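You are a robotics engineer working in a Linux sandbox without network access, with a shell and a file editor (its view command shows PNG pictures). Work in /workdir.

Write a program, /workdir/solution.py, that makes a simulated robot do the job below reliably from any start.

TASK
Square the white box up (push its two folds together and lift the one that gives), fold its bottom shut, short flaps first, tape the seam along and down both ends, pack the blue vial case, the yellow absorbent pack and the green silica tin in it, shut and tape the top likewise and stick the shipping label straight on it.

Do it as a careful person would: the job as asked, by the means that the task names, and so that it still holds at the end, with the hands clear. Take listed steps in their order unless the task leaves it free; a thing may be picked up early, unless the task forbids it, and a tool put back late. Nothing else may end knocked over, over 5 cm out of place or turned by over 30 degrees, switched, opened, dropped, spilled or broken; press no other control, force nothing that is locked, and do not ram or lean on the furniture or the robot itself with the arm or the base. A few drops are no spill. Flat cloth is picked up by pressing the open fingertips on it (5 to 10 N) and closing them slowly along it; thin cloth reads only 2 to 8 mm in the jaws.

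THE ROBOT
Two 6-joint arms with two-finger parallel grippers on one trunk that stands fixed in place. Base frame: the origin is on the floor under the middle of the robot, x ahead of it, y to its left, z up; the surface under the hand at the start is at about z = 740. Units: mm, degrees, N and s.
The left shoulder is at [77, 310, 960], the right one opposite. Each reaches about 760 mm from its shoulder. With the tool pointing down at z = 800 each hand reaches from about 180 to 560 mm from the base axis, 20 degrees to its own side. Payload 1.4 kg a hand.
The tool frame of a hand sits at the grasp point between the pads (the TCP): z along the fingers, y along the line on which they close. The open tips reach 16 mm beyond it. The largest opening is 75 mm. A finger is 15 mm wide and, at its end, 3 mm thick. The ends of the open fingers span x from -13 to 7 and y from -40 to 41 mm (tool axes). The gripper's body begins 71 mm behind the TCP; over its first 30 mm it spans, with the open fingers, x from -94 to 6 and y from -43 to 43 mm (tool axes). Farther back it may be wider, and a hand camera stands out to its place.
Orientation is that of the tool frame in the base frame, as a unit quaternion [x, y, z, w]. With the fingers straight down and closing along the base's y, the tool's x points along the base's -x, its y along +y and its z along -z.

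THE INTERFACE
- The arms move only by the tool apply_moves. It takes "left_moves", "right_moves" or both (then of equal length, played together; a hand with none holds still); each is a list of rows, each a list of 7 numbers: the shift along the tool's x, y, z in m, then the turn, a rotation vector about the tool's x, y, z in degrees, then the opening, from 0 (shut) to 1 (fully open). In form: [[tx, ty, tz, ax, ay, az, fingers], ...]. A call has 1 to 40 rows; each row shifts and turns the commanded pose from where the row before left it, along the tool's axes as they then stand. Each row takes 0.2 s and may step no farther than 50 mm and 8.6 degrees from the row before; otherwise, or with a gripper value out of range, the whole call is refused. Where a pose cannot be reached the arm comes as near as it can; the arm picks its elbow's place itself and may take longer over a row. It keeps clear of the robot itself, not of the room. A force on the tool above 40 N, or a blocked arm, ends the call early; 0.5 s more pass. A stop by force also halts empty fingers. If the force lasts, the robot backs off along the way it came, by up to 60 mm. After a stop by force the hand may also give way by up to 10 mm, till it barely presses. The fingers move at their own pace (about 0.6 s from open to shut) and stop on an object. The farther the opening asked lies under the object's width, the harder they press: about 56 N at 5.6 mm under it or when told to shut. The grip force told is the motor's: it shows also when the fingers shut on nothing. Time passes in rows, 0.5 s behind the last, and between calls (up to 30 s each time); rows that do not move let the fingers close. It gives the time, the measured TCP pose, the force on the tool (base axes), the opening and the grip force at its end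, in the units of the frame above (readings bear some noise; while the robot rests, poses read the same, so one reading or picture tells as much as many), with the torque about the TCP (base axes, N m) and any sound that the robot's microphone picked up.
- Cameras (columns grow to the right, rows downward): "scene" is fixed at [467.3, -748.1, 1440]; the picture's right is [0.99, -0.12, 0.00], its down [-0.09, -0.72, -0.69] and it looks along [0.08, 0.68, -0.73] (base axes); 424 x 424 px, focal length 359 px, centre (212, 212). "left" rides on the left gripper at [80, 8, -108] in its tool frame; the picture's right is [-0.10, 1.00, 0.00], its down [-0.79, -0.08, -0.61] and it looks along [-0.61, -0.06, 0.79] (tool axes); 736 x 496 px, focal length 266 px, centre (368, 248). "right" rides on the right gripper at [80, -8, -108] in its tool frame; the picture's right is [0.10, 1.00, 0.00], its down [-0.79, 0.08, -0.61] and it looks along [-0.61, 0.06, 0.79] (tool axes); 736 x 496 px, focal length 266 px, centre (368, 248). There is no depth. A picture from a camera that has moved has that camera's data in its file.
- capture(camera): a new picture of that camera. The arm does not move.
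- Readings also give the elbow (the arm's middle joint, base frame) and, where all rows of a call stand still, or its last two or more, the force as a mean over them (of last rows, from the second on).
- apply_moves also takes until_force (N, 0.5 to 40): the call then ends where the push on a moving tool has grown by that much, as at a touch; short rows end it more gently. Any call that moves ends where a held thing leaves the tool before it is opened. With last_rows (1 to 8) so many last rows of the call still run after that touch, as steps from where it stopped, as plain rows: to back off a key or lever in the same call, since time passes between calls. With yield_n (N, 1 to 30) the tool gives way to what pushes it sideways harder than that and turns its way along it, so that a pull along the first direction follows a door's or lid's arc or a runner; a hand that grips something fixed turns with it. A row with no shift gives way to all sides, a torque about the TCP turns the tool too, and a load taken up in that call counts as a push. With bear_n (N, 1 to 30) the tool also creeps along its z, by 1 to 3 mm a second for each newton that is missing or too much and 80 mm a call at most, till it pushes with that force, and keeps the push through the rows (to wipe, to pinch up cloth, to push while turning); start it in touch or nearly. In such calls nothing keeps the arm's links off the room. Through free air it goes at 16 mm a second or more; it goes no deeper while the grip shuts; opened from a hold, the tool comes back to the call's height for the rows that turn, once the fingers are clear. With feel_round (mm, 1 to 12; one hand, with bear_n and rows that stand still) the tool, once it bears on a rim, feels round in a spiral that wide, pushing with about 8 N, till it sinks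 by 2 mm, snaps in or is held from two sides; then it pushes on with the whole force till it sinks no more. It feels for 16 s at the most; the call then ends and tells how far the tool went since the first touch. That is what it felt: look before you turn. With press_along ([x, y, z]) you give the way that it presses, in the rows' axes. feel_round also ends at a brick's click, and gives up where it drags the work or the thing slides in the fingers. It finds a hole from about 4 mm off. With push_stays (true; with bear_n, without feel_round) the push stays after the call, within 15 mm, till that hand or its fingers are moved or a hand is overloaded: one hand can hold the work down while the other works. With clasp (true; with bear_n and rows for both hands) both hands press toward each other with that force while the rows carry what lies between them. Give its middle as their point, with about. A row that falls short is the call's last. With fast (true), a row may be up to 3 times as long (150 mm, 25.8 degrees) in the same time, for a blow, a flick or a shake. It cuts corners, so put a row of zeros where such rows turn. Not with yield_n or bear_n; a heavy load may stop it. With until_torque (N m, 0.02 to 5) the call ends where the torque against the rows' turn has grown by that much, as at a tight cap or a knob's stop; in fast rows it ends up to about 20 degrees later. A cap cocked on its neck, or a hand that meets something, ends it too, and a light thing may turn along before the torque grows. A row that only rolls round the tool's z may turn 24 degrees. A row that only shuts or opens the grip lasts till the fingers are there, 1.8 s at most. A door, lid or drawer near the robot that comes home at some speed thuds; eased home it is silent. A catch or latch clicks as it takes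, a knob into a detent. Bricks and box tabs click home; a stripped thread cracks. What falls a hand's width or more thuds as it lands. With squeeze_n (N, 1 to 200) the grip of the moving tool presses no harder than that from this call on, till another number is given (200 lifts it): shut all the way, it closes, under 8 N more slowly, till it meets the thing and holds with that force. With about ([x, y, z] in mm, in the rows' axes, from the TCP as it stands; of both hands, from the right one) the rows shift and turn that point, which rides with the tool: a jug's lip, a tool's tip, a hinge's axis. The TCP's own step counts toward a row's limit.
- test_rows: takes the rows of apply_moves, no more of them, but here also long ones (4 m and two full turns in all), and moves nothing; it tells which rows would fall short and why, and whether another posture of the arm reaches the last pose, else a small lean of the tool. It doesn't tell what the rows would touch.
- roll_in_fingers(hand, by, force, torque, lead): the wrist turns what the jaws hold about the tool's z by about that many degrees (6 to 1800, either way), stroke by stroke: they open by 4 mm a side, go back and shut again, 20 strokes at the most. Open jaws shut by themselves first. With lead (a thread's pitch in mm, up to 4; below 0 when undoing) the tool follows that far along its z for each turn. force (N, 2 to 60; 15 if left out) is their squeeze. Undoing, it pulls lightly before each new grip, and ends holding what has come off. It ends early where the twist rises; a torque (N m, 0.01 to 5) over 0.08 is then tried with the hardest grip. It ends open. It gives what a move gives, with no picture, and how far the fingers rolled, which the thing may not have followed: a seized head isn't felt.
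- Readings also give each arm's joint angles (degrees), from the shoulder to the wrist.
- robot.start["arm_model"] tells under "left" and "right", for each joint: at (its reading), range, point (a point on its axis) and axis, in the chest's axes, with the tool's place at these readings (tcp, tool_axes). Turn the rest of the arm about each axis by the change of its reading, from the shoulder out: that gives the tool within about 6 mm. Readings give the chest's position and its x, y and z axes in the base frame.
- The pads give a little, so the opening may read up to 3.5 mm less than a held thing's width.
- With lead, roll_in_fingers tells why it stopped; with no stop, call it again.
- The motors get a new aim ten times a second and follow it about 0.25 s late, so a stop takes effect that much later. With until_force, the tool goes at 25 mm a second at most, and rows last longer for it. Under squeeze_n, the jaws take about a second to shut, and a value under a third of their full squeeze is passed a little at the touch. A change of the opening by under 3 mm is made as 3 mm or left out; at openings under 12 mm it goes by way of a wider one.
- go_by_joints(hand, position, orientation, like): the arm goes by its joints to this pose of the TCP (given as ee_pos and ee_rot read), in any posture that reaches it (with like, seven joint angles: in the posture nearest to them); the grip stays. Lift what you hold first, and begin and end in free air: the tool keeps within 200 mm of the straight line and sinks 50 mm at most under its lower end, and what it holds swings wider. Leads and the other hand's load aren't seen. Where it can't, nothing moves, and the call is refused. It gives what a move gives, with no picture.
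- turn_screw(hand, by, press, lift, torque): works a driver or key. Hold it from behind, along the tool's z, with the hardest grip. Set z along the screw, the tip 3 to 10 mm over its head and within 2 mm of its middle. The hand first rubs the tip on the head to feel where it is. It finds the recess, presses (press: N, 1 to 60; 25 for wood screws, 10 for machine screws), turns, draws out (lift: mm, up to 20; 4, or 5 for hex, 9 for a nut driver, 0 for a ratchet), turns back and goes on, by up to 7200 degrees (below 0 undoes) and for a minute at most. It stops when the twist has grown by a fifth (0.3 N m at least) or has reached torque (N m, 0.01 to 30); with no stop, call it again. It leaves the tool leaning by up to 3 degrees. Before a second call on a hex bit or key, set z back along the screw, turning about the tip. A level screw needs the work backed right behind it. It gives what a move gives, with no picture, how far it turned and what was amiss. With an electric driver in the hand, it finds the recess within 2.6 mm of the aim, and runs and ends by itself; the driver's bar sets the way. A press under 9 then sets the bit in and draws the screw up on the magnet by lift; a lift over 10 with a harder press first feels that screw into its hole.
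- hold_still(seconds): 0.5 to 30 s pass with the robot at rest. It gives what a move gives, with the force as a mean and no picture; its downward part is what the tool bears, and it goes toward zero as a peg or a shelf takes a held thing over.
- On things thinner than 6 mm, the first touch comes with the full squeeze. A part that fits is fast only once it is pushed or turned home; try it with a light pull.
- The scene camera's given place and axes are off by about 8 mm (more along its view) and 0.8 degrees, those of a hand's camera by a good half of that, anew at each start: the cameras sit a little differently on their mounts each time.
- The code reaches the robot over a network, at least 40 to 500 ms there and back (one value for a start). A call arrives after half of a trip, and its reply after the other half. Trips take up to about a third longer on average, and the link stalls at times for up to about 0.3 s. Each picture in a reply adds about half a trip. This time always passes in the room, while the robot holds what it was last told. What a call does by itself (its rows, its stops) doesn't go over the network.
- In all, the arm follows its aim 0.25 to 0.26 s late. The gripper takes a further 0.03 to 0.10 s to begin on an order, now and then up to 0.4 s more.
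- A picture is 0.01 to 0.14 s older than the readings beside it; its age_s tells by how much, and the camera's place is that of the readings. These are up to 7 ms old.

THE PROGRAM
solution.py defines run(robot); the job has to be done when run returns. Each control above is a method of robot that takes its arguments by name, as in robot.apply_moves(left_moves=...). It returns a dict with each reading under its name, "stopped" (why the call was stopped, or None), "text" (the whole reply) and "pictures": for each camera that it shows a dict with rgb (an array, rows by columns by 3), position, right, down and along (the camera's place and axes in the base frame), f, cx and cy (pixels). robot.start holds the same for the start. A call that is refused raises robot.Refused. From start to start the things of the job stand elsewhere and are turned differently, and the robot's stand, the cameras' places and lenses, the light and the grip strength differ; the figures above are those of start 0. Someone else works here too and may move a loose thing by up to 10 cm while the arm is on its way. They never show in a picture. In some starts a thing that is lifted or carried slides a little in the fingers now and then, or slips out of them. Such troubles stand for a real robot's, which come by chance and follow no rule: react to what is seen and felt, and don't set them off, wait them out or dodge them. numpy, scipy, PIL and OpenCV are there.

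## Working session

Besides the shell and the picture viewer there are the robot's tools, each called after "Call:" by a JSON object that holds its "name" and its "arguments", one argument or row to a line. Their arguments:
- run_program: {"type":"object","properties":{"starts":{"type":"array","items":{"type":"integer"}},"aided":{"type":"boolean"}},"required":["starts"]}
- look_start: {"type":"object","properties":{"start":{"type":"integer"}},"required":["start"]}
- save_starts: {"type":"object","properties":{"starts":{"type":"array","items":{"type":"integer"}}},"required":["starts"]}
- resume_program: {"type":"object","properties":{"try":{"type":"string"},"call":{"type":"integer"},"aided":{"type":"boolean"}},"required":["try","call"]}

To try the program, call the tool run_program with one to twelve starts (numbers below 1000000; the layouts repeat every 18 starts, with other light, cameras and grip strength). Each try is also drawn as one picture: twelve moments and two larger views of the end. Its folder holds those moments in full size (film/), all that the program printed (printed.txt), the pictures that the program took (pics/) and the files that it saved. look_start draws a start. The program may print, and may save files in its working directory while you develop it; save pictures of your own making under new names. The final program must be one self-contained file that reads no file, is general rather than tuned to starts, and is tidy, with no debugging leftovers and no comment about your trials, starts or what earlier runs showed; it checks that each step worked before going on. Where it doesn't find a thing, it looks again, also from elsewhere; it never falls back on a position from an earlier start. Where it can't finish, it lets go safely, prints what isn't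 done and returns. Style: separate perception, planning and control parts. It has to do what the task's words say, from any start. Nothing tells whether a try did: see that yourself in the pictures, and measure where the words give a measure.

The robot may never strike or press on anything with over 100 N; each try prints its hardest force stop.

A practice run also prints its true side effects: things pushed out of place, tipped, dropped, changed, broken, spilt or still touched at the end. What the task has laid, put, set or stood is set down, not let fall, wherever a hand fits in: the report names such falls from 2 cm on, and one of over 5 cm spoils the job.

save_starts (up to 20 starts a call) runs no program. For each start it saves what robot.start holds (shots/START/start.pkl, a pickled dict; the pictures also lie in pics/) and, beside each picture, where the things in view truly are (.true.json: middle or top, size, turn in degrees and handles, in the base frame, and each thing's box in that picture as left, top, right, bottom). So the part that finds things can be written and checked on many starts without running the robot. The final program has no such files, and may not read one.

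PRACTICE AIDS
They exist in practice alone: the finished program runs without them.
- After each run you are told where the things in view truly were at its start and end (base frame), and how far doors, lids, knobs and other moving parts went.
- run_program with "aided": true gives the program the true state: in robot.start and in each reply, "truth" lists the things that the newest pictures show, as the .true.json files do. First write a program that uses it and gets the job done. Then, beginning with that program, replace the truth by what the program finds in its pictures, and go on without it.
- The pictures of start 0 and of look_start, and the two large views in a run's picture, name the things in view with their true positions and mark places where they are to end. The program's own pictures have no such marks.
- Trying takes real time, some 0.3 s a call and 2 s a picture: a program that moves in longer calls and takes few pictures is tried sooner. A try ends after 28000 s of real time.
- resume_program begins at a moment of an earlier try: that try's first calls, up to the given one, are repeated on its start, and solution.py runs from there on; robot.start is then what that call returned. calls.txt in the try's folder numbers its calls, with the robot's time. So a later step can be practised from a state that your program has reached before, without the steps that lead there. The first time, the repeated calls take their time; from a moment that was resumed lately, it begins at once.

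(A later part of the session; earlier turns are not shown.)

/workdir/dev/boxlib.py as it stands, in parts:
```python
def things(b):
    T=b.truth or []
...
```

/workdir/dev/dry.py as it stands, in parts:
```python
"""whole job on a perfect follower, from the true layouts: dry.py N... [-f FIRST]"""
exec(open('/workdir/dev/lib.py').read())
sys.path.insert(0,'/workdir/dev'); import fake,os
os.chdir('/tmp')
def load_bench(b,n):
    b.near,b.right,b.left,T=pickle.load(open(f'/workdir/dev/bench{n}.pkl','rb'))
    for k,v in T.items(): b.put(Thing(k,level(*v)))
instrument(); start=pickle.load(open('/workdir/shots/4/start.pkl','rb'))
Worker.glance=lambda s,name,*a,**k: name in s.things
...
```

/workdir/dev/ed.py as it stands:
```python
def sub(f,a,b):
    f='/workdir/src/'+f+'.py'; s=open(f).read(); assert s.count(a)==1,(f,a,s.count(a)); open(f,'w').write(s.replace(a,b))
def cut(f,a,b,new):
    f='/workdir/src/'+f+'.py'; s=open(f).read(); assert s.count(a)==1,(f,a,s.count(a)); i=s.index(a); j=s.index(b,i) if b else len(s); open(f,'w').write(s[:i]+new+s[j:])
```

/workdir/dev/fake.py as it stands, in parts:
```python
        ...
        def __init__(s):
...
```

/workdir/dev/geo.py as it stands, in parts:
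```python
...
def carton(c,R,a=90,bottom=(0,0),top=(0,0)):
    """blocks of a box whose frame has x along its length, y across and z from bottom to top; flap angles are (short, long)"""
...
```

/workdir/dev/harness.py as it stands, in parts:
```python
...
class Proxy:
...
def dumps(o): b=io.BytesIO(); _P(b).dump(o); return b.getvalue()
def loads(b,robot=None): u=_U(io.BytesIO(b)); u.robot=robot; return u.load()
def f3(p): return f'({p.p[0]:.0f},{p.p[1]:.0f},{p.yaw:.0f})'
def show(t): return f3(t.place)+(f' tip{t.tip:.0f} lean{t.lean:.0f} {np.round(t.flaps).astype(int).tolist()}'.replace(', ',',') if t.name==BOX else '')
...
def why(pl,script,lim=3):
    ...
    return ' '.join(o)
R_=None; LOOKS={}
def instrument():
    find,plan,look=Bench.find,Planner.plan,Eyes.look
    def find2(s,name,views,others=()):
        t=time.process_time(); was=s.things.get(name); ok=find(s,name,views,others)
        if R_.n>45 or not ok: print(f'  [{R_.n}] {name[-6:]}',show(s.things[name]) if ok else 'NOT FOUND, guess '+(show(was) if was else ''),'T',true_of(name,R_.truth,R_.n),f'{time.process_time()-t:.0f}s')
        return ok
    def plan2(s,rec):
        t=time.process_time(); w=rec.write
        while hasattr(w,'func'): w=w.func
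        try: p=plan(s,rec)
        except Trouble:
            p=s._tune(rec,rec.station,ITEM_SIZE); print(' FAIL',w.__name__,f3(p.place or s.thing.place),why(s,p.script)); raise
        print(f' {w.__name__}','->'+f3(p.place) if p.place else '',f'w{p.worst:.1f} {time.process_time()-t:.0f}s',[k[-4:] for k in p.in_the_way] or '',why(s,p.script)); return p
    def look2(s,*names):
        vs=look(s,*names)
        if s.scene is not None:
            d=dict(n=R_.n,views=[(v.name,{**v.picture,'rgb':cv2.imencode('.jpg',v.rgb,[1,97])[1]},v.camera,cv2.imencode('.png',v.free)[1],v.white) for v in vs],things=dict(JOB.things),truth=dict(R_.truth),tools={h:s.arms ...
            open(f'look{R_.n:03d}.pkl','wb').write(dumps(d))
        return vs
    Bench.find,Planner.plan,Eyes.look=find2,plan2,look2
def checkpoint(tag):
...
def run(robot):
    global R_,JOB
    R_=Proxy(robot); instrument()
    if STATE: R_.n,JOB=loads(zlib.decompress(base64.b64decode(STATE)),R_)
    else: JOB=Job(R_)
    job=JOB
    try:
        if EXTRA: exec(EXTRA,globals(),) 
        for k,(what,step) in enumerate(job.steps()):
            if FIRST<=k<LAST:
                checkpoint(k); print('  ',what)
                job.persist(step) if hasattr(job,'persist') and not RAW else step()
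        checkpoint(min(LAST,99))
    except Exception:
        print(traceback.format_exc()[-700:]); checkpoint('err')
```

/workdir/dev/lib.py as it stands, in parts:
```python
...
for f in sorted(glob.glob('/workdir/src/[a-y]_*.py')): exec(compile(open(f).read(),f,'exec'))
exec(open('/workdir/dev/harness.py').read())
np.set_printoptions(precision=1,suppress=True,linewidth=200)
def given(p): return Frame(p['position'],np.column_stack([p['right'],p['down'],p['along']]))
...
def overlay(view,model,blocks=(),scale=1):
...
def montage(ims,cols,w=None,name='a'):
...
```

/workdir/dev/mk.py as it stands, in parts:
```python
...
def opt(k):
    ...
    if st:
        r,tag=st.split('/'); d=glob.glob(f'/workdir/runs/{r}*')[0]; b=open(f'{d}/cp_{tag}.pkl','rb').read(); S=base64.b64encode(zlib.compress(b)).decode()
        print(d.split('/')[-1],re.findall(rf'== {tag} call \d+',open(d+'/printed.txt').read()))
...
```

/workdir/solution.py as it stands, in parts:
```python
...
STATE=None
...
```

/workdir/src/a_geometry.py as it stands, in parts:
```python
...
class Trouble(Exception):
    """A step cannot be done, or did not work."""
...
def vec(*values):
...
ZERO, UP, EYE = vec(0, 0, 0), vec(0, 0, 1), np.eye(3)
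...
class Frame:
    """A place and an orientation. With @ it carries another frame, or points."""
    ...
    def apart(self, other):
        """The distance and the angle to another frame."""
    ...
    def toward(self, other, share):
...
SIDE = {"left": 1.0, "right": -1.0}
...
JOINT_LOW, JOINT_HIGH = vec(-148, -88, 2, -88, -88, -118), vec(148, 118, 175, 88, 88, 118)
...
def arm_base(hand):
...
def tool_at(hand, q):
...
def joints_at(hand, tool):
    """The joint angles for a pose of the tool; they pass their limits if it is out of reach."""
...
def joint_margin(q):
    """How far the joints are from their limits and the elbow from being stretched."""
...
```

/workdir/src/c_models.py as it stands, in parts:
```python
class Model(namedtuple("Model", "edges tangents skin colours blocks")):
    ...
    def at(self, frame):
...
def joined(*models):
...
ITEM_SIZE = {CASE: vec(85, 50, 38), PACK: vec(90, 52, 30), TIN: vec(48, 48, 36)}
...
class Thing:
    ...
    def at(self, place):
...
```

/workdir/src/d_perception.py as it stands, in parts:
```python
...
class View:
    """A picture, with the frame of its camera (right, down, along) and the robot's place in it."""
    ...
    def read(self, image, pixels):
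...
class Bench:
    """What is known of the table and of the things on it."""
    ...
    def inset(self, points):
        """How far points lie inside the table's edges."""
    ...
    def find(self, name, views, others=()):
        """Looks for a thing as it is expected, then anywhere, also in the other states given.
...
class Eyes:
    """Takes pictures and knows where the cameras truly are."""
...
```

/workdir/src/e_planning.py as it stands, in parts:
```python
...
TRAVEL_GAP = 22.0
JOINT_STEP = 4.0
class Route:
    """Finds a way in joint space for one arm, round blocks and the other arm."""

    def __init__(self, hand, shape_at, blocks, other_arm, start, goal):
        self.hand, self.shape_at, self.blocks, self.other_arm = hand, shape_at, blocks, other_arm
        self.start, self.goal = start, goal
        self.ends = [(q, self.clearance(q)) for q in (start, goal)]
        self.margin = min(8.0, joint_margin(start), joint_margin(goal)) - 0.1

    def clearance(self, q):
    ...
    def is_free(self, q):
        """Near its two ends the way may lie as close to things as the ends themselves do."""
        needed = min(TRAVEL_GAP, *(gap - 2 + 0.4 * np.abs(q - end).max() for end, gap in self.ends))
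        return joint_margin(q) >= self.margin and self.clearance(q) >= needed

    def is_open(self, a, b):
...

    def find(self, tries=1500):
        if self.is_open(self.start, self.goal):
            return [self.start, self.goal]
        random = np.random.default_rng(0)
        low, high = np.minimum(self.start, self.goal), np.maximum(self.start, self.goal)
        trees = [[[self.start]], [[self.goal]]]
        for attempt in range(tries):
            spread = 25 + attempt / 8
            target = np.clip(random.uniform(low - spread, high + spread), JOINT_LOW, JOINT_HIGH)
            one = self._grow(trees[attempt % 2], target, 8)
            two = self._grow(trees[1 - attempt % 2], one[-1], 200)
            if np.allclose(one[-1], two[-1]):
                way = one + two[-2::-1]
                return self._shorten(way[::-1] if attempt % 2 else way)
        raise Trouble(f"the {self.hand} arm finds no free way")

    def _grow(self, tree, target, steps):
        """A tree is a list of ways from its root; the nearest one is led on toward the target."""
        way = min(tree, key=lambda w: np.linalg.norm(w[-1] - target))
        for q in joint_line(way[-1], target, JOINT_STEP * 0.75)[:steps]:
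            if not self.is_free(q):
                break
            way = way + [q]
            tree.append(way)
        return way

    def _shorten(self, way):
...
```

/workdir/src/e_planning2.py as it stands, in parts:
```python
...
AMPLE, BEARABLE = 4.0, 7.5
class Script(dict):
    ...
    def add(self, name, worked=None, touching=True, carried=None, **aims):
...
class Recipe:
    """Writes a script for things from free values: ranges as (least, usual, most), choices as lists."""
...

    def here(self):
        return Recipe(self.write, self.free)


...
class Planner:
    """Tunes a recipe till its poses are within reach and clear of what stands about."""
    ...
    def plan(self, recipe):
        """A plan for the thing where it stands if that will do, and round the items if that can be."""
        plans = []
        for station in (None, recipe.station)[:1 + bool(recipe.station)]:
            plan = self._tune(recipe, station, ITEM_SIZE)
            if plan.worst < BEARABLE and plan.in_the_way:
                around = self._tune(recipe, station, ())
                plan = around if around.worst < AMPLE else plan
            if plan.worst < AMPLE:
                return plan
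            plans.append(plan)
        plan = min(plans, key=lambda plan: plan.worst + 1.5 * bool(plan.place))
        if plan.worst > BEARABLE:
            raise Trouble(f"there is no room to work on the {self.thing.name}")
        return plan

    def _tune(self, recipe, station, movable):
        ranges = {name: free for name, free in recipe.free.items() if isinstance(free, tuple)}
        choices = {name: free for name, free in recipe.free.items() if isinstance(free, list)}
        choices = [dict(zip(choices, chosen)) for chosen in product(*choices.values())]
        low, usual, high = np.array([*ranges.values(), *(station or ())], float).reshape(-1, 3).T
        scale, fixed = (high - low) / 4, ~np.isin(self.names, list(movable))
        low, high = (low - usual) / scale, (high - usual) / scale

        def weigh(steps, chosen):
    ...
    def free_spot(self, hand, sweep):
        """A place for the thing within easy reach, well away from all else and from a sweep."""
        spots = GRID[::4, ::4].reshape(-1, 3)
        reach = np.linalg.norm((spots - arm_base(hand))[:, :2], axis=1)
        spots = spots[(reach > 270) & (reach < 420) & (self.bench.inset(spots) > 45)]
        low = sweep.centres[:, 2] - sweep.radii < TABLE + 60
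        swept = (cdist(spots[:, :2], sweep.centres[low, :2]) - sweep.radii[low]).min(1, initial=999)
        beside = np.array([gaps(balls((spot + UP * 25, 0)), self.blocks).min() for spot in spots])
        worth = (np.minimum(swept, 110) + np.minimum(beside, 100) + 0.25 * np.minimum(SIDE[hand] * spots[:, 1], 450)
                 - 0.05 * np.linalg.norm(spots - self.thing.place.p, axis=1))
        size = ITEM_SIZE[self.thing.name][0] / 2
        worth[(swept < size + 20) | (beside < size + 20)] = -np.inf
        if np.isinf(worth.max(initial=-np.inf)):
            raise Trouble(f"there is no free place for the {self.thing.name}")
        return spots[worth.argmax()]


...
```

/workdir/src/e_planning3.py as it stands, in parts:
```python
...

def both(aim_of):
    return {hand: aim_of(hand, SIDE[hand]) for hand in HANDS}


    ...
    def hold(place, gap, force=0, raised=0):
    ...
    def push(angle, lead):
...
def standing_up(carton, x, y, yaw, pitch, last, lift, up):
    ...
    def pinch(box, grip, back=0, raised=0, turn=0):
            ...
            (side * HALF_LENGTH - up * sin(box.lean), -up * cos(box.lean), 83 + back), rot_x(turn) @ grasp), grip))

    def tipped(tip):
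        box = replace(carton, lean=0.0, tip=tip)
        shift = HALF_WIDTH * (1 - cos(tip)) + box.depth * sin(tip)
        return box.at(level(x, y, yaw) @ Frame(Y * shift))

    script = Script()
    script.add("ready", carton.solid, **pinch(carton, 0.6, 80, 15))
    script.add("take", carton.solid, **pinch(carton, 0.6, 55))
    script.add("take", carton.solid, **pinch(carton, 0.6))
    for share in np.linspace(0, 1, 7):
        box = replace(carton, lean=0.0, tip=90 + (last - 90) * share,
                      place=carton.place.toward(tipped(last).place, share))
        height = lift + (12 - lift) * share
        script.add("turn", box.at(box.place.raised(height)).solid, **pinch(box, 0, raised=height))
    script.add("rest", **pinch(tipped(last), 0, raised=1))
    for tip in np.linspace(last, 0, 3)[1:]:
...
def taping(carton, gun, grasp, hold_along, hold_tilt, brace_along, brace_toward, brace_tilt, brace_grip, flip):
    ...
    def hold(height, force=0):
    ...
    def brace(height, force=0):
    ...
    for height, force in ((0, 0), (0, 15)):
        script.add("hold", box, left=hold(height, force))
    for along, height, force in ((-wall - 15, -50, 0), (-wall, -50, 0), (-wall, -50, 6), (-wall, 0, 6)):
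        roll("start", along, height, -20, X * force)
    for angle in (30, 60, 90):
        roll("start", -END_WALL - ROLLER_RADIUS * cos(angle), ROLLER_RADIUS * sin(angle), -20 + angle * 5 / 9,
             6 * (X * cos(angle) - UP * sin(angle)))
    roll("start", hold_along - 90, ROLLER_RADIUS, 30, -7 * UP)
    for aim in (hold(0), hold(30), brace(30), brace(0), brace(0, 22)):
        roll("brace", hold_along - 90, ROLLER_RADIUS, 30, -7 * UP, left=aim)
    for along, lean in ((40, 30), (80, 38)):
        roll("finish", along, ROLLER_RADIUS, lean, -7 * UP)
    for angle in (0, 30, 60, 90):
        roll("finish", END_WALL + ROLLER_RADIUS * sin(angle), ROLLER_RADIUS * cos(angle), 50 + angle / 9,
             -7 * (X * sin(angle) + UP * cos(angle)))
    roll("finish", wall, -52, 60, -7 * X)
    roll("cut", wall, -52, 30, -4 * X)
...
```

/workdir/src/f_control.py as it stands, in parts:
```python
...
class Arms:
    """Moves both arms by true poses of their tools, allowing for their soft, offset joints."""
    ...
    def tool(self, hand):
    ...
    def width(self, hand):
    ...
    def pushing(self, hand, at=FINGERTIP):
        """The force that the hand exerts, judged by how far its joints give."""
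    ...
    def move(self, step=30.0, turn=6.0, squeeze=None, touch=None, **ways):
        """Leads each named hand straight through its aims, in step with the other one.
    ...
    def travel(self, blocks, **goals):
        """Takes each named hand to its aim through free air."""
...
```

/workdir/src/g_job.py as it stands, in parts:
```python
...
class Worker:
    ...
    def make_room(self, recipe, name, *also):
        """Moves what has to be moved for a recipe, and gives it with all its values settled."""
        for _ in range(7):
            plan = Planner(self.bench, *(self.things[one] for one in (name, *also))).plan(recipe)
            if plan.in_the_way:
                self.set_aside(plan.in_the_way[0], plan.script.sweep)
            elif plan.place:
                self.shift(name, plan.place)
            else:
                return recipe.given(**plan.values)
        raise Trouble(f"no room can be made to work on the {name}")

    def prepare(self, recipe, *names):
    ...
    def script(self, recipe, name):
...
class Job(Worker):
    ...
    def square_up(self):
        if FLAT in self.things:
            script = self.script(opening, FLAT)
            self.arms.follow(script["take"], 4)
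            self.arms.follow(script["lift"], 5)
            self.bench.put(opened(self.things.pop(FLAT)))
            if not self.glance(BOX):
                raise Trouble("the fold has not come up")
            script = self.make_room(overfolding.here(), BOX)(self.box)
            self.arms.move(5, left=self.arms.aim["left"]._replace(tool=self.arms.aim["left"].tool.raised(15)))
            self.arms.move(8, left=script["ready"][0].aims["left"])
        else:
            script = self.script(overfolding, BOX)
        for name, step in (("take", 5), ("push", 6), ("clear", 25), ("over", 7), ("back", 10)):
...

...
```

```bash
cd /workdir; export OMP_NUM_THREADS=1; PYTHONPATH=dev python - <<'E'
from ed import *
P2='e_planning2'
cut(P2,'''        plans = []
        for station in (None, recipe.station)''','    def _tune(','''        plan = self._plan_at(recipe, None)
        if plan.worst > AMPLE and recipe.station:
            shifted = self._plan_at(recipe, recipe.station)
            if shifted.worst < plan.worst - 2 * (plan.worst < BEARABLE):
                plan = shifted
        if plan.worst > BEARABLE:
            raise Trouble(f"there is no room to work on the {self.thing.name}")
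        return plan

    def _plan_at(self, recipe, station):
        plan = self._tune(recipe, station, ITEM_SIZE)
        if plan.worst < BEARABLE and plan.in_the_way:
            around = self._tune(recipe.like(plan.values), station, ())
            if around.worst < AMPLE:
                return around
        return plan

''')
sub(P2,'''    def here(self):''','''    def like(self, values):
        """The same recipe with these values as its usual ones."""
        free = {name: (free[0], values[name], free[2]) if isinstance(free, tuple) else free
                for name, free in self.free.items()}
        return Recipe(self.write, free, self.station)

    def here(self):''')
sub('g_job','''                return recipe.given(**plan.values)
''','''                return recipe.given(**plan.values)
            recipe = recipe.like(plan.values)
''')
s=open('dev/harness.py').read()
s=s.replace("""        print(f' {w.__name__}',""","""        if p.place and WHY_SHIFT: h=s._tune(rec,None,ITEM_SIZE); print('   here',f3(s.thing.place),why(s,h.script))
        print(f' {w.__name__}',""").replace("R_=None;","WHY_SHIFT=False; R_=None;")
open('dev/harness.py','w').write(s)
E
sed -i 's/^instrument();/WHY_SHIFT=True; instrument();/' dev/dry.py;  timeout 550 python dev/dry.py 4
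```

```text
START 4
== 1 square the box up 1 2
 opening  w3.0 1s ['case', 'pack'] feeder/0@take1=3
 setting_aside  w1.5 0s  
 opening  w3.1 1s ['pack'] feeder/0@take1=3
 setting_aside  w0.1 0s  
 opening  w3.1 0s  feeder/0@take1=3
 overfolding  w2.5 0s  
== 2 stand the box on end 31 80
   here (495,-33,91) trunk/0@ready0=5
 standing_up ->(531,-24,90) w0.9 4s  
 shifting  w0.0 0s  
 standing_up  w0.9 0s  
== 3 fold the bottom's short flaps in 46 118
 folding_short  w0.2 0s  
== 4 shut and tape the bottom 52 143
   here (392,-3,91) marg1@finish21=123 marg2@leave26=84 arms@cut23=31 held@finish16=25 trunk/0@finish22=11
 taping ->(499,-136,131) w0.7 11s  
 shifting  w1.2 1s  
 taping  w0.7 0s  
 folding_long  w0.0 0s  
 parking_gun  w0.0 0s  
 parking_gun  w0.0 0s  
 taking_gun  w0.0 0s  
 taping  w1.3 2s  
BROKE 4 "/workdir/src/f_control.py", line 81, in move
    stopped = self._play({hand: track[1:] for hand, track in tracks.items()},
                         {name: value for name, value in options.items() if value})
  File "/workdir/src/f_control.py", line 153, in _play
    commands = {hand: [self.told[hand]] + [self._command(hand, aim) for aim in track]
                                           ~~~~~~~~~~~~~^^^^^^^^^^^
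  File "/workdir/src/f_control.py", line 149, in _command
    raise Trouble(f"the {hand} hand cannot reach {aim.tool.p.round()}")
Trouble: the left hand cannot reach [495. -62. 965.]
```

```bash
cd /workdir; export OMP_NUM_THREADS=1; PYTHONPATH=dev python - <<'E'
from ed import *
P3='e_planning3'
sub(P3,'''def both(aim_of):''','''def turning(hand, a, b):
    """Aims from one to another that turn the tool the way its joints can go."""
    start, end = joints_at(hand, a.tool), joints_at(hand, b.tool)
    return [b._replace(tool=Frame(a.tool.toward(b.tool, share).p, tool_at(hand, start + (end - start) * share).R))
            for share in (0.25, 0.5, 0.75, 1)]


def both(aim_of):''')
sub(P3,'for aim in (hold(0), hold(30), brace(30), brace(0), brace(0, 22)):','for aim in (hold(0), hold(35), *turning("left", hold(35), brace(35)), brace(0), brace(0, 22)):')
sub('g_job','''            self.arms.move(8, left=script["ready"][0].aims["left"])
''','''            self.travel(left=script["ready"][0].aims["left"])
''')
sub(P3,'''    script.add("ready", carton.solid, **pinch(carton, 0.6, 80, 15))
    script.add("take", carton.solid, **pinch(carton, 0.6, 55))''','''    script.add("ready", carton.solid, **pinch(carton, 0.6, 68, 15))
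    script.add("take", carton.solid, **pinch(carton, 0.6, 55))''')
E
timeout 550 python dev/dry.py 4 | tail -n +8
```

```text
 overfolding  w2.4 0s  
== 2 stand the box on end 31 83
 standing_up  w1.5 4s  
== 3 fold the bottom's short flaps in 41 112
 folding_short  w0.2 0s  
== 4 shut and tape the bottom 47 137
   here (391,2,90) marg1@finish24=140 marg2@leave29=95 arms@cut26=26 held@finish20=23
 taping ->(501,-92,133) w4.0 9s  arms@brace12=3 held@finish20=4
 shifting  w0.0 1s  
 taping  w3.8 0s  arms@brace12=3 held@finish20=4
 folding_long  w0.0 0s  
 parking_gun  w0.0 0s  
 parking_gun  w0.0 0s  
 taking_gun  w0.0 0s  
 taping  w3.6 5s  arms@brace12=3 held@finish20=4
== 5 turn the box over 90 297
   here (501,-92,133) marg1@leave12=34 marg2@ready0=140 edge@leave10=4 trunk/0@take1=21
 laying_down ->(462,0,90) w2.5 5s  
 shifting  w0.0 0s  
 laying_down  w2.6 1s  
   here (460,-9,89) trunk/1@ready0=16
 standing_up ->(507,-19,90) w0.1 3s  
 shifting  w0.0 0s  
 standing_up  w0.1 0s  
== 6 pack the blue vial case 115 371
 packing  w0.0 0s  
== 7 pack the yellow absorbent pack 124 399
   here (402,-10,90) marg1@lower6=16 body1@lower6=11
 packing ->(393,150,91) w6.2 3s  marg1@above3=4 body1@lower6=4 fing1@leave7=6
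 shifting  w0.3 1s  
 packing  w6.2 2s  marg1@above3=4 body1@lower6=4 fing1@leave7=6
== 8 pack the green silica tin 138 439
   here (393,150,91) marg1@above3=31 body1@lower6=10
 packing ->(398,-157,87) w1.0 3s  
 shifting  w0.1 1s  
 packing  w1.0 0s  
== 9 fold the top's short flaps in 153 486
 folding_short  w0.2 0s  
== 10 shut and tape the top 160 516
   here (398,-157,87) marg1@leave29=28 marg2@brace16=28 arms@finish25=35 held@finish20=41
 taping ->(493,-140,129) w5.6 16s  arms@brace12=3 trunk/0@finish25=6
 shifting  w0.2 0s  
 taping  w5.6 10s  arms@brace12=3 trunk/0@finish25=6
 folding_long  w0.0 0s  
 taking_gun  w0.0 0s  
 taping  w5.6 7s  trunk/0@finish25=6
== 11 put the tape gun back 192 650
 returning_gun  w0.0 0s  
DONE 4 201 670 107
```

```bash
cd /workdir; python dev/mk.py 0 4
```

```text
(no output)
```

Call:
{"name": "run_program", "arguments": {
  "starts": [4],
  "aided": true
}}

```text
start 4: the program ran to its end; ended at 94 s after 44 calls; force stops 0; side effects: none; picture: runs/058_start4/film.png
truly, at the start (base frame, mm): white box middle [495.0, -25.0, 742.0], turned -90.0 degrees; blue vial case middle [490.0, 277.0, 759.0], turned 91.0 degrees; white box inside top [450.0, -25.0, 818.0], turned -90.0 degrees; yellow absorbent pack middle [490.0, 149.0, 755.0], turned -100.0 degrees; green silica tin middle [400.0, -365.0, 758.0], turned -90.0 degrees; shipping label middle [615.0, 240.0, 815.0], turned -90.0 degrees; white box back bottom flap middle [406.0, -175.0, 751.0], turned to 0.0 degrees (shut 90.0, open 0.0); white box right bottom flap middle [410.0, -210.0, 744.0], turned to -0.0 degrees (shut 90.0, open 0.0); white box front bottom flap middle [406.0, -25.0, 742.0], turned to 0.0 degrees (shut 90.0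, open 0.0); white box left bottom flap middle [410.0, 10.0, 748.0], turned to 0.0 degrees (shut 90.0, open 0.0); white box back wall middle [495.0, -175.0, 751.0], turned to 178.0 degrees (shut 90.0, open 0.0); white box left wall middle [495.0, 10.0, 748.0], turned to 2.0 degrees (shut 90.0, open 0.0); white box right wall middle [495.0, -210.0, 744.0], turned to 2.0 degrees (shut 90.0, open 0.0); label feeder middle [641.0, 240.0, 777.0], turned -90.0 degrees; white box left top flap middle [580.0, 10.0, 748.0], turned to 0.0 degrees (shut 90.0, open 0.0); white box back top flap middle [584.0, -175.0, 751.0], turned to 0.0 degrees (shut 90.0, open 0.0)
truly, at the end (base frame, mm): blue vial case middle [450.0, 453.0, 759.0], turned 92.0 degrees; white box inside top [450.0, -25.0, 818.0], turned -90.0 degrees; yellow absorbent pack middle [490.0, 149.0, 755.0], turned -100.0 degrees; green silica tin middle [400.0, -365.0, 758.0], turned -90.0 degrees; shipping label middle [615.0, 240.0, 815.0], turned -90.0 degrees; white box back bottom flap middle [406.0, -175.0, 751.0], turned to 0.0 degrees (shut 90.0, open 0.0); white box right bottom flap middle [410.0, -210.0, 744.0], turned to -0.0 degrees (shut 90.0, open 0.0); label feeder middle [641.0, 240.0, 777.0], turned -90.0 degrees; white box back wall middle [495.0, -175.0, 751.0], turned to 178.0 degrees (shut 90.0, open 0.0); white box right wall middle [495.0, -210.0, 744.0], turned to 2.0 degrees (shut 90.0, open 0.0); white box front bottom flap middle [406.0, -25.0, 742.0], turned to 0.0 degrees (shut 90.0, open 0.0); white box left bottom flap middle [410.0, 10.0, 748.0], turned to 0.0 degrees (shut 90.0, open 0.0); white box right top flap middle [580.0, -210.0, 744.0], turned to -0.0 degrees (shut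 90.0, open 0.0); white box back top flap middle [584.0, -175.0, 751.0], turned to 0.0 degrees (shut 90.0, open 0.0); white box left wall middle [495.0, 10.0, 748.0], turned to 2.0 degrees (shut 90.0, open 0.0); red tape gun middle [529.0, -446.0, 769.0], turned 10.0 degrees
truly, parts that move: white box back bottom flap turns from 90 (shut) to 0 (open) degrees: 0 at the start, 0 to 0 on the way, 0 at the end; white box right bottom flap turns from 90 (shut) to 0 (open) degrees: -0 at the start, -0 to -0 on the way, -0 at the end; white box front bottom flap turns from 90 (shut) to 0 (open) degrees: 0 at the start, 0 to 0 on the way, 0 at the end; white box left bottom flap turns from 90 (shut) to 0 (open) degrees: 0 at the start, 0 to 0 on the way, 0 at the end; white box back wall turns from 90 (shut) to 0 (open) degrees: 178 at the start, 178 to 178 on the way, 178 at the end; white box left wall turns from 90 (shut) to 0 (open) degrees: 2 at the start, 2 to 2 on the way, 2 at the end; white box right wall turns from 90 (shut) to 0 (open) degrees: 2 at the start, 2 to 2 on the way, 2 at the end; white box left top flap turns from 90 (shut) to 0 (open) degrees: 0 at the start, 0 to 0 on the way, 0 at the end
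== 0 call 0 t=0
   find the things
== 1 call 29 t=49
   square the box up
 opening  w3.1 1s ['case', 'pack'] feeder/0@take1=3
 setting_aside  w1.4 0s  
 opening  w3.2 1s ['pack'] feeder/0@take1=3
opening, FLAT)
  File "solution.py", line 1998, in script
    return self.prepare(recipe, name)(self.things[name])
           ~~~~~~~~~~~~^^^^^^^^^^^^^^
  File "solution.py", line 1986, in prepare
    settled = self.make_room(recipe, *names)
  File "solution.py", line 1975, in make_room
    self.set_aside(plan.in_the_way[0], plan.script.sweep)
    ~~~~~~~~~~~~~~^^^^^^^^^^^^^^^^^^^^^^^^^^^^^^^^^^^^^^^
  File "solution.py", line 2036, in set_aside
    spot = Planner(self.bench, item).free_spot(hand, sweep)
  File "solution.py", line 1314, in free_spot
    raise Trouble(f"there is no free place for the {self.thing.name}")
<run_path>.Trouble: there is no free place for the yellow absorbent pack

== err call 44 t=94
```

```bash
cd /workdir; export OMP_NUM_THREADS=1; PYTHONPATH=dev python - <<'E'
from ed import *
P2='e_planning2'
sub(P2,'GRID[::4, ::4]','GRID[::3, ::3]')
sub(P2,'(reach > 270) & (reach < 420) & (self.bench.inset(spots) > 45)]','(reach > 260) & (reach < 500) & (self.bench.inset(spots) > 45)]\n        reach = np.linalg.norm((spots - arm_base(hand))[:, :2], axis=1)')
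sub(P2,'''                 - 0.05 * np.linalg.norm(spots - self.thing.place.p, axis=1))''','''                 - 0.05 * np.linalg.norm(spots - self.thing.place.p, axis=1) - 0.6 * np.maximum(reach - 410, 0))''')
s=open('dev/dry.py').read()
s=s.replace("def load_bench(b,n):\n","""def load_bench(b,n):
    if n[0]=='r':
        o=loads(open(glob.glob(f'/workdir/runs/{n[1:]}*/cp_1.pkl')[0],'rb').read())[1].bench; b.near,b.right,b.left=o.near,o.right,o.left; b.things.update(o.things); print(b.near,b.right,b.left,[show(t) for t in b.things.values()]); return
""")
open('dev/dry.py','w').write(s)
E
timeout 30 python dev/dry.py r058 | head -12; python dev/mk.py 1 4 -s 058/1
```

```text
315 -620 630 ['(496,-95,1)', '(487,284,-87)', '(488,155,-99)', '(406,-364,0)', '(571,-426,11)', '(638,249,1)', '(799,-88,0)']
START r058
== 1 square the box up 1 2
 opening  w3.1 2s ['case', 'pack'] feeder/0@take1=3
 setting_aside  w1.4 0s  
 opening  w3.2 1s ['pack'] feeder/0@take1=3
 setting_aside  w0.2 0s  
 opening  w3.2 0s  feeder/0@take1=3
 overfolding  w2.4 0s  
== 2 stand the box on end 31 83
 standing_up  w1.6 4s  
BROKE r058 File "/workdir/src/g_job.py", line 27, in travel
058_start4 ['== 1 call 29']
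```

```bash
cd /workdir; export OMP_NUM_THREADS=1; timeout 30 python dev/dry.py r058 | tail -8
```

```text
  File "/workdir/src/f_control.py", line 130, in _routes
    raise failure
  File "/workdir/src/f_control.py", line 124, in _routes
    way = route.find()
  File "/workdir/src/e_planning.py", line 52, in find
    raise Trouble(f"the {self.hand} arm finds no free way")
Trouble: the right arm finds no free way
```

```bash
cd /workdir; export OMP_NUM_THREADS=1; cat > dev/drystubs.py <<'E'
rf=Route.find
def rf2(s,*a,**k):
    t=time.process_time()
    try: w=rf(s,*a,**k)
    except Trouble: print('   ROUTE FAIL',s.hand,s.ends,s.margin); raise
    if time.process_time()-t>3: print(f'   route {s.hand} {time.process_time()-t:.0f}s',len(w),s.ends)
    return w
Route.find=rf2
E
timeout 40 python dev/dry.py r058 | grep -i route | head
```

```text
   ROUTE FAIL right [(array([10. , 26.2, 98.2, 30.7, -2.5,  9.7]), np.float64(20.00359919364405)), (array([ 44.6,   3.4, 164.9, -49.1,  39.9,  19.7]), np.float64(20.73166438275546))] 7.9
   ROUTE FAIL right [(array([10. , 26.2, 98.2, 30.7, -2.5,  9.7]), np.float64(20.00359919364405)), (array([ 44.6,   3.4, 164.9, -49.1,  39.9,  19.7]), np.float64(20.73166438275546))] 7.9
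    routes = self._routes(blocks, goals)
  File "/workdir/src/f_control.py", line 130, in _routes
  File "/workdir/src/f_control.py", line 124, in _routes
    way = route.find()
```

```bash
cd /workdir; export OMP_NUM_THREADS=1; PYTHONPATH=dev python - <<'E'
from ed import *
P='e_planning'
sub(P,'''    def __init__(self, hand, shape_at, blocks, other_arm, start, goal):
        self.hand, self.shape_at, self.blocks, self.other_arm = hand, shape_at, blocks, other_arm
        self.start, self.goal = start, goal
        self.ends = [(q, self.clearance(q)) for q in (start, goal)]
        self.margin = min(8.0, joint_margin(start), joint_margin(goal)) - 0.1
''','''    def __init__(self, hand, shape_at, blocks, other_arm, start, goal):
        self.hand, self.shape_at, self.blocks, self.other_arm = hand, shape_at, blocks, other_arm
        self.start, self.goal, self.gap = start, goal, TRAVEL_GAP
        self.ends = [(q, self.clearance(q)) for q in (start, goal)]
        self.margin = min(6.0, joint_margin(start), joint_margin(goal)) - 0.1
''')
sub(P,'''min(TRAVEL_GAP, *(gap - 2 + 0.4 * np.abs(q - end).max() for end, gap in self.ends))''','''min(self.gap, *(gap - 2 + self.gap / 60 * np.abs(q - end).max() for end, gap in self.ends))''')
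cut(P,'    def find(self, tries=1500):','    def _grow','''    def find(self):
        for self.gap, tries in ((TRAVEL_GAP, 300), (TRAVEL_GAP / 2, 1200)):
            way = [self.start, self.goal] if self.is_open(self.start, self.goal) else self._search(tries)
            if way:
                return way
        raise Trouble(f"the {self.hand} arm finds no free way")

    def _search(self, tries):
        random = np.random.default_rng(0)
        low, high = np.minimum(self.start, self.goal), np.maximum(self.start, self.goal)
        trees = [self._sprout(self.start), self._sprout(self.goal)]
        for attempt in range(tries):
            spread = 25 + attempt / 8
            target = np.clip(random.uniform(low - spread, high + spread), JOINT_LOW, JOINT_HIGH)
            one = self._grow(trees[attempt % 2], target, 8)
            two = self._grow(trees[1 - attempt % 2], one[-1], 200)
            if np.allclose(one[-1], two[-1]):
                way = one + two[-2::-1]
                return self._shorten(way[::-1] if attempt % 2 else way)
        return None

    def _sprout(self, root):
        """A tree whose first branches lead the tool straight up, back and outward."""
        tool, tree = tool_at(self.hand, root), [[root]]
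        ways_out = UP, -tool.R[:, 2], vec(0, SIDE[self.hand], 0)
        for direction in (*ways_out, *map(sum, combinations(ways_out, 2))):
            way = [root]
            for distance in range(10, 160, 10):
                q = joints_at(self.hand, tool.shifted(direction * distance))
                if np.abs(q - way[-1]).max() > 3 * JOINT_STEP or not self.is_free(q):
                    break
                way = way + [q]
                tree.append(way)
        return tree

''')
E
timeout 60 python dev/dry.py r058 | tail -n +9; python dev/mk.py 1 4 -s 058/1
```

```text
 overfolding  w2.4 0s  
== 2 stand the box on end 31 81
 standing_up  w1.6 4s  
== 3 fold the bottom's short flaps in 41 111
 folding_short  w0.2 0s  
== 4 shut and tape the bottom 47 136
   here (392,0,90) marg1@finish24=135 marg2@leave29=92 arms@cut26=30 held@finish20=26 trunk/0@finish25=5
 taping ->(501,-92,133) w4.0 8s  arms@brace12=3 held@finish20=4
 shifting  w0.0 1s  
 taping  w3.8 1s  arms@brace12=3 held@finish20=4
 folding_long  w0.0 0s  
 parking_gun  w0.0 0s  
 parking_gun  w0.0 0s  
 taking_gun  w0.0 0s  
 taping  w3.6 4s  arms@brace12=3 held@finish20=4
== 5 turn the box over 90 294
   here (501,-92,133) marg1@leave12=34 marg2@ready0=140 edge@leave10=4 trunk/0@take1=21
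 laying_down ->(462,0,90) w2.5 4s  
 shifting  w0.0 0s  
 laying_down  w2.6 1s  
   here (460,-9,89) trunk/1@ready0=16
 standing_up ->(507,-19,90) w0.1 4s  
 shifting  w0.0 0s  
 standing_up  w0.1 0s  
== 6 pack the blue vial case 115 370
 packing  w0.0 0s  
== 7 pack the yellow absorbent pack 124 398
   here (402,-10,90) marg1@lower6=16 body1@lower6=11
 packing ->(429,148,113) w0.8 2s  
 shifting  w1.3 1s  
 packing  w0.8 0s  
== 8 pack the green silica tin 139 446
   here (429,148,113) marg1@above3=47 body1@lower6=44 fing1@leave7=9
 packing ->(398,-157,87) w1.0 2s  
 shifting  w0.9 1s  
 packing  w1.0 0s  
== 9 fold the top's short flaps in 154 492
 folding_short  w0.2 0s  
== 10 shut and tape the top 161 522
058_start4 ['== 1 call 29']
```

Call:
{"name": "resume_program", "arguments": {
  "try": "058_start4",
  "call": 29,
  "aided": true
}}

```text
start 4: the program ran to its end; ended at 114 s after 37 calls; force stops 1, the hardest at 40 N; side effects: none; picture: runs/059_start4/film.png
truly, at the start (base frame, mm): white box middle [495.0, -25.0, 742.0], turned -90.0 degrees; blue vial case middle [490.0, 277.0, 759.0], turned 91.0 degrees; white box inside top [450.0, -25.0, 818.0], turned -90.0 degrees; yellow absorbent pack middle [490.0, 149.0, 755.0], turned -100.0 degrees; green silica tin middle [400.0, -365.0, 758.0], turned -90.0 degrees; shipping label middle [615.0, 240.0, 815.0], turned -90.0 degrees; white box back bottom flap middle [406.0, -175.0, 751.0], turned to 0.0 degrees (shut 90.0, open 0.0); white box right bottom flap middle [410.0, -210.0, 744.0], turned to -0.0 degrees (shut 90.0, open 0.0); white box front bottom flap middle [406.0, -25.0, 742.0], turned to 0.0 degrees (shut 90.0, open 0.0); white box left bottom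 flap middle [410.0, 10.0, 748.0], turned to 0.0 degrees (shut 90.0, open 0.0); white box back wall middle [495.0, -175.0, 751.0], turned to 178.0 degrees (shut 90.0, open 0.0); white box left wall middle [495.0, 10.0, 748.0], turned to 2.0 degrees (shut 90.0, open 0.0); white box right wall middle [495.0, -210.0, 744.0], turned to 2.0 degrees (shut 90.0, open 0.0); label feeder middle [641.0, 240.0, 777.0], turned -90.0 degrees; white box left top flap middle [580.0, 10.0, 748.0], turned to 0.0 degrees (shut 90.0, open 0.0); white box back top flap middle [584.0, -175.0, 751.0], turned to 0.0 degrees (shut 90.0, open 0.0)
truly, at the end (base frame, mm): white box middle [495.0, -26.0, 742.0], turned -90.0 degrees; blue vial case middle [439.0, 450.0, 759.0], turned 92.0 degrees; white box inside top [450.0, -26.0, 818.0], turned -90.0 degrees; yellow absorbent pack middle [382.0, 564.0, 755.0], turned -81.0 degrees; green silica tin middle [400.0, -365.0, 758.0], turned -90.0 degrees; shipping label middle [615.0, 240.0, 815.0], turned -90.0 degrees; white box left wall middle [495.0, 9.0, 748.0], turned to 2.0 degrees (shut 90.0, open 0.0); white box right wall middle [495.0, -211.0, 744.0], turned to 2.0 degrees (shut 90.0, open 0.0); white box left bottom flap middle [410.0, 9.0, 748.0], turned to 0.0 degrees (shut 90.0, open 0.0); white box right bottom flap middle [410.0, -211.0, 744.0], turned to -0.0 degrees (shut 90.0, open 0.0); white box left top flap middle [580.0, 9.0, 748.0], turned to 0.0 degrees (shut 90.0, open 0.0); white box back wall middle [495.0, -176.0, 751.0], turned to 178.0 degrees (shut 90.0, open 0.0); red tape gun middle [529.0, -446.0, 769.0], turned 10.0 degrees; white box front bottom flap middle [406.0, -26.0, 742.0], turned to 0.0 degrees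 (shut 90.0, open 0.0); white box front top flap middle [584.0, -26.0, 742.0], turned to 0.0 degrees (shut 90.0, open 0.0); white box back bottom flap middle [406.0, -176.0, 751.0], turned to 0.0 degrees (shut 90.0, open 0.0)
truly, parts that move: white box back bottom flap turns from 90 (shut) to 0 (open) degrees: 0 at the start, 0 to 0 on the way, 0 at the end; white box right bottom flap turns from 90 (shut) to 0 (open) degrees: -0 at the start, -0 to -0 on the way, -0 at the end; white box front bottom flap turns from 90 (shut) to 0 (open) degrees: 0 at the start, 0 to 0 on the way, 0 at the end; white box left bottom flap turns from 90 (shut) to 0 (open) degrees: 0 at the start, 0 to 0 on the way, 0 at the end; white box back wall turns from 90 (shut) to 0 (open) degrees: 178 at the start, 178 to 178 on the way, 178 at the end; white box left wall turns from 90 (shut) to 0 (open) degrees: 2 at the start, 2 to 2 on the way, 2 at the end; white box right wall turns from 90 (shut) to 0 (open) degrees: 2 at the start, 2 to 2 on the way, 2 at the end; white box left top flap turns from 90 (shut) to 0 (open) degrees: 0 at the start, 0 to 0 on the way, 0 at the end
== 1 call 29 t=0
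   square the box up
 opening  w3.1 1s ['case', 'pack'] feeder/0@take1=3
 setting_aside  w1.4 0s  
 opening  w3.2 1s ['pack'] feeder/0@take1=3
 setting_aside  w0.3 0s  
  [48] t pack (487,156,-99) T (490,149,-100) z755 1s
  [59] t pack (370,571,-81) T (382,564,-81) z755 0s
 opening  w3.2 0s  feeder/0@take1=3
  [63] l case NOT FOUND, guess (428,457,-85) T (439,450,92) z759 1s
  [63] t pack NOT FOUND, guess (370,571,-81) T (382,564,-81) z755 0s
  [63] at box (498,-101,1) T (495,-100,0) 0s
  [66] heard None stopped stopped in row 4 (left hand): the force on the tool passed its limit at 40 N (the readings are from after the stop); the commanded pose is now the measured one
                                                     ~~~~^^
  File "solution.py", line 2107, in square_up
    self.arms.follow(script["lift"], 5)
    ~~~~~~~~~~~~~~~~^^^^^^^^^^^^^^^^^^^
  File "solution.py", line 1832, in follow
    return self.move(step, turn, **how, **{hand: way[1:] for hand, way in ways.items()})
           ~~~~~~~~~^^^^^^^^^^^^^^^^^^^^^^^^^^^^^^^^^^^^^^^^^^^^^^^^^^^^^^^^^^^^^^^^^^^^
  File "solution.py", line 1824, in move
    raise Trouble("a move was stopped: " + stopped)
<run_path>.Trouble: a move was stopped: stopped in row 4 (left hand): the force on the tool passed its limit at 40 N (the readings are from after the stop); the commanded pose is now the measured one

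== err call 66 t=114
```

```bash
cd /workdir; for r in 019 020 021 022; do echo "== $r"; sed -n '/^def run/,$p' runs/${r}_start4/solution.py | cut -c1-230 | head -24; done; cut -c1-200 runs/022_start4/printed.txt | tail -20
```

```text
== 019
def run(robot):
    b=Bot(robot); b.restore('017_start4/state'); up=V(0,0,1); b.verbose=False
    G=gripof(15,1,-48)
    sa=120; s=Rz(sa)@V(1,0,0); c=V(560,-230,764)
    g=lambda d,dz=0,lean=30,F=0:(*at(G,c+s*d+up*dz,gunR(sa,lean),ROLLER),0,wrench(-F*up,at(G,Z3,gunR(sa,lean),ROLLER)[0]*-1))
    def rep(tag):
        p,R=b.pose('right'); Rg=R@G[1].T; r=p+Rg@(ROLLER-G[0])-c
        print(tag,'roller s,side,z',V(r@s,r@np.cross(up,s),r[2]),'axis dip',round(np.degrees(np.arcsin(Rg[2,2])),1),b.last['right_force'],b.last['right_ft_torque']); b.look()
    for lean,F in ((30,14),(0,14),(60,8)):
        b.move(right=g(0,15,lean),step=10)
        b.move(right=g(0,0,lean),step=5)
        b.move(right=g(0,0,lean,F)); robot.hold_still(seconds=1); rep(f'press {lean} {F}')
        b.move(right=g(60,0,lean,F),step=5); rep('pulled')
        b.move(right=g(60,15,lean,0),step=5)
== 020
def run(robot):
    b=Bot(robot); b.restore('017_start4/state'); up=V(0,0,1); b.verbose=False
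    G=gripof(15,1,-48)
    b.move(left=[(V(430,65,800),None,0),(V(350,330,900),None,0)])
    sa=150; s=Rz(sa)@V(1,0,0); c=V(520,-5,762)
    g=lambda d,dz=0,lean=30,F=0:(*at(G,c+s*d+up*dz,gunR(sa,lean),ROLLER),0,wrench(-F*up,at(G,Z3,gunR(sa,lean),ROLLER)[0]*-1))
    def rep(tag):
        p,R=b.pose('right'); Rg=R@G[1].T; r=p+Rg@(ROLLER-G[0])-c
        print(tag,'roller s,side,z',V(r@s,r@np.cross(up,s),r[2]),'axis dip',round(np.degrees(np.arcsin(Rg[2,2])),1),b.last['right_force'],b.last['right_ft_torque']); b.look()
    for lean,F in ((30,10),(0,10),(-25,10)):
        b.move(right=g(0,25,lean),step=10)
        b.move(right=g(0,0,lean),step=5)
        b.move(right=g(0,0,lean,F)); robot.hold_still(seconds=1); rep(f'press {lean} {F}')
        b.move(right=g(70,0,lean,F),step=5); rep('pulled')
        b.move(right=g(70,15,lean,0),step=5)
== 021
def run(robot):
    b=Bot(robot)
    RL=tilt(-90,27,0); RR=tilt(80,42,0)
    T=b.look(); y=T['white box back wall']['centre'][1]+150; x=T['white box back wall']['centre'][0]
    L=V(x,y+110,754); g=0.27
    def cr(a): return V(x,y-110-150*np.cos(np.radians(a)),743.5+150*np.sin(np.radians(a)))
    def hand(a,back=0,R=RR): return cr(a)+V(0,-3,3)-R[:,2]*(12+back)+V(0,0,1),R,g
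    b.verbose=False
    b.move(left=(L+V(0,18,20),RL,0),right=(hand(2,12)[0]+V(0,0,20),RR,g),tag='near')
    b.move(left=(L+V(0,18,-1),RL,0),right=(hand(2)[0]+V(0,-10,2),RR,g),step=4,tag='down')
    b.move(left=(L+V(0,9,-1),RL,0),right=(hand(2)[0]+V(0,0,2),RR,g),step=3,tag='in'); b.show('in')
    F=20
    b.move(left=(None,None,0,V(0,-F,-1)),right=(None,None,g,V(0,F,0)),tag='push'); b.show('push'); b.look('','right')
    for a,F in ((12,15),(25,9),(45,4),(70,0),(96,0)):
        b.move(left=(None,None,0,V(0,-F,-1)),right=(*hand(a),V(0,F,0)),step=6,tag=f'a{a}'); b.show(f'a{a}',['right'])
        b.look()
    b.move(right=(*hand(96),V(0,0,-8))); b.show('press',['right']); b.look('','right')
    b.move(left=[(L+V(0,30,30),RL,0),(L+V(-100,220,120),RL,0)]); b.look()
    b.save()
    for top in (120,140,160):
        b.move(right=[(*hand(a),V(0,0,-8)) for a in range(100,top+1,5)],step=8); b.show('over',['right'])
        b.look()
        b.move(right=[hand(a,3) for a in range(top,85,-5)],step=8); b.look()
        b.move(right=[hand(a,6) for a in range(85,65,-5)],step=8); b.look()
== 022
def run(robot):
    b=Bot(robot)
    RL=tilt(-90,27,0); RR=tilt(15,20,0)
    T=b.look(); y=T['white box back wall']['centre'][1]+150; x=T['white box back wall']['centre'][0]
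    L=V(x,y+110,754)
    def cr(a,y): return V(x,y-110-150*np.cos(np.radians(a)),743.5+150*np.sin(np.radians(a)))
    def hand(a,dy=0,out=0):
        n=V(0,-np.sin(np.radians(a)),-np.cos(np.radians(a))); t=V(0,-np.cos(np.radians(a)),np.sin(np.radians(a)))
        return cr(a,y+dy)+V(0,-4,-3)+n*(3+out)-t*min(a,100)*0.05*(a>60)-RR[:,2]*15,RR,0
    b.verbose=False
    b.move(left=(L+V(0,18,20),RL,0),right=(hand(2)[0]+V(0,-10,25),RR,0),tag='near')
    b.move(left=(L+V(0,18,-1),RL,0),right=(hand(2)[0]+V(0,-10,2),RR,0),step=4,tag='down')
    b.move(left=(L+V(0,9,-1),RL,0),right=(hand(2)[0]+V(0,0,2),RR,0),step=3,tag='in')
    F=20
    b.move(left=(None,None,0,V(0,-F,-1)),right=(None,None,0,V(0,F,0)),tag='push'); b.show('push'); b.look()
    for a,F in ((12,16),(25,10),(45,4),(70,0),(90,0)):
        b.move(left=(None,None,0,V(0,-F,-1)),right=(*hand(a),V(0,F,0)),step=6,tag=f'a{a}')
        b.look()
    b.save()
    RL2=tilt(-90,58,0); tip=L+V(0,9,-1)+RL[:,2]*15
    b.move(left=(tip-RL[:,2]*15+V(0,-120,0),RL,0),right=hand(90,-115),step=8); b.look()
    b.move(left=(tip-RL2[:,2]*15+V(0,-120,1),RL2,0),right=hand(90,-115),step=8); b.look()
    b.move(right=[hand(a,-115) for a in range(90,116,5)],step=8); b.look()
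    b.move(left=(b.cmd['left'][0]+V(0,150,40),RL2,0),step=20); b.look()
   [4] box [504, -49, 758] yaw -90 tilt 8; bw=178[505, -196, 789] lw=2 rw=2
   [5] box [505, -45, 771] yaw -90 tilt 15; bw=178[506, -187, 819] lw=2 rw=2
   [6] box [505, -46, 745] yaw -90 tilt 1; bw=122[505, -122, 878] lw=58 rw=58
   [7] box [505, -46, 743] yaw -90 tilt 1; bw=97[505, -66, 895] lw=83 rw=83
SAVED state 33.2
Traceback (most recent call last):
  File "solution.py", line 175, in run
    b.move(left=(tip-RL[:,2]*15+V(0,-120,0),RL,0),right=hand(90,-115),step=8); b.look()
    ~~~~~~^^^^^^^^^^^^^^^^^^^^^^^^^^^^^^^^^^^^^^^^^^^^^^^^^^^^^^^^^^^^^^^^^^^
  File "solution.py", line 120, in move
    a,A=prev[h]; c,C=prev[h]=s.toraw(h,p0+(p-p0)*i/n,R0@Rot.from_rotvec(rv*i/n).as_matrix(),f0+(f-f0)*i/n)
                             ~~~~~~~^^^^^^^^^^^^^^^^^^^^^^^^^^^^^^^^^^^^^^^^^^^^^^^^^^^^^^^^^^^^^^^^^^^^^^
  File "solution.py", line 92, in toraw
    if q is None: raise ValueError(f'{h} unreachable {p}')
                  ^^^^^^^^^^^^^^^^^^^^^^^^^^^^^^^^^^^^^^^^
ValueError: left unreachable [503. -44. 753.]
```

```bash
cd /workdir; export OMP_NUM_THREADS=1; python - <<'E'
s=open('dev/harness.py').read()
s=s.replace("d=dict(n=R_.n,views","d=dict(n=R_.n,job=JOB,views")
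s=s.replace("    Bench.find,Planner.plan,Eyes.look=find2,plan2,look2","""    play=Arms._play
    def play2(s,tracks,options):
        try: return play(s,tracks,options)
        finally:
            f=sys._getframe(2)
            while f.f_code.co_name in('follow','grip','travel','move'): f=f.f_back
            o=f'{R_.n} {f.f_code.co_name} {len(next(iter(tracks.values())))}r'
            for h in tracks:
                a=tracks[h][-1]; t=s.tool(h); o+=f" | {h[0]} at {(a.tool@a.at).round().astype(int)} off {t@a.at-a.tool@a.at} {t.apart(a.tool)[1]:.0f}d ask {a.push.round().astype(int)} push {s.pushing(h,a.at).round().astype(int)} F {np.round(s.reply[h+'_force']).astype(int)} w {s.width(h):.1f}"
            open('moves.txt','a').write(' '.join(o.split()).replace('[ ','[')+'\\n')
    Arms._play=play2
    Bench.find,Planner.plan,Eyes.look=find2,plan2,look2""")
s=s.replace("if STATE: R_.n,JOB=loads(zlib.decompress(base64.b64decode(STATE)),R_)","if STATE: R_.n,JOB=loads(zlib.decompress(base64.b64decode(STATE)),R_)")
s=s.replace("print(traceback.format_exc()[-700:]); checkpoint('err')","e=sys.exc_info(); print('ERR',repr(e[1])[:200],[f'{f.name}:{f.lineno}' for f in traceback.extract_tb(e[2])][1:]); checkpoint('err')")
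open('dev/harness.py','w').write(s)
s=open('dev/mk.py').read()
s=s.replace("b=open(f'{d}/cp_{tag}.pkl','rb').read(); S=","""
        if tag[0]=='l':
            exec(open('/workdir/dev/lib.py').read()); o=loads(open(f'{d}/look{int(tag[1:]):03d}.pkl','rb').read(),Proxy.__new__(Proxy)); b=dumps((o['n'],o['job']))
        else: b=open(f'{d}/cp_{tag}.pkl','rb').read()
        S=""").replace("[0]; \n","[0]\n")
open('dev/mk.py','w').write(s)
s=open('dev/lib.py').read()
s+='''
def look_of(r,n):
    o=loads(open(glob.glob(f'/workdir/runs/{r}*/look{int(n):03d}.pkl')[0],'rb').read()); vs=[]
    for name,p,cam,free,white in o['views']:
        v=View(name,{**p,'rgb':cv2.imdecode(p['rgb'],1)},cam,None,white); v.free=cv2.imdecode(free,0); vs.append(v)
    b=Bench(); b.near,b.right,b.left=o['bench']; b.things.update(o['things']); o['views'],o['bench']=vs,b; return o
'''
open('dev/lib.py','w').write(s)
E
cat > dev/vl.py <<'E'
"""vl.py RUN N [N..] [-w width] [-c cams] [-n]: the views of a look, with what was believed before it"""
exec(open('/workdir/dev/lib.py').read())
A=sys.argv[1:]
def opt(k,d):
    if k in A: i=A.index(k); v=A[i+1]; del A[i:i+2]; return v
    return d
w=int(opt('-w',480)); cams=opt('-c','lrs'); cols=int(opt('-k',len(cams))); bare='-n' in A; A=[a for a in A if a!='-n']; ims=[]
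for n in A[1:]:
    o=look_of(A[0],n); ts=list(o['things'].values())+[l.thing.at(o['tools'][h]@l.grasp.inverse) for h,l in o['load'].items() if l]
    m=joined(*(t.model for t in ts))
    for v in o['views']:
        if v.name[0] in cams:
            im=v.rgb[:,:,::-1].copy() if bare else overlay(v,m)
            if v.name=='scene': im=cv2.resize(im[110:340,50:391],(736,496),interpolation=cv2.INTER_CUBIC)
            cv2.putText(im,f'{n}{v.name[0]}',(5,25),0,0.9,(0,255,255),2); ims.append(im)
montage(ims,cols,w)
E
python dev/vl.py 059 63 -w 600 -c lr
```

```text
(no output)
```

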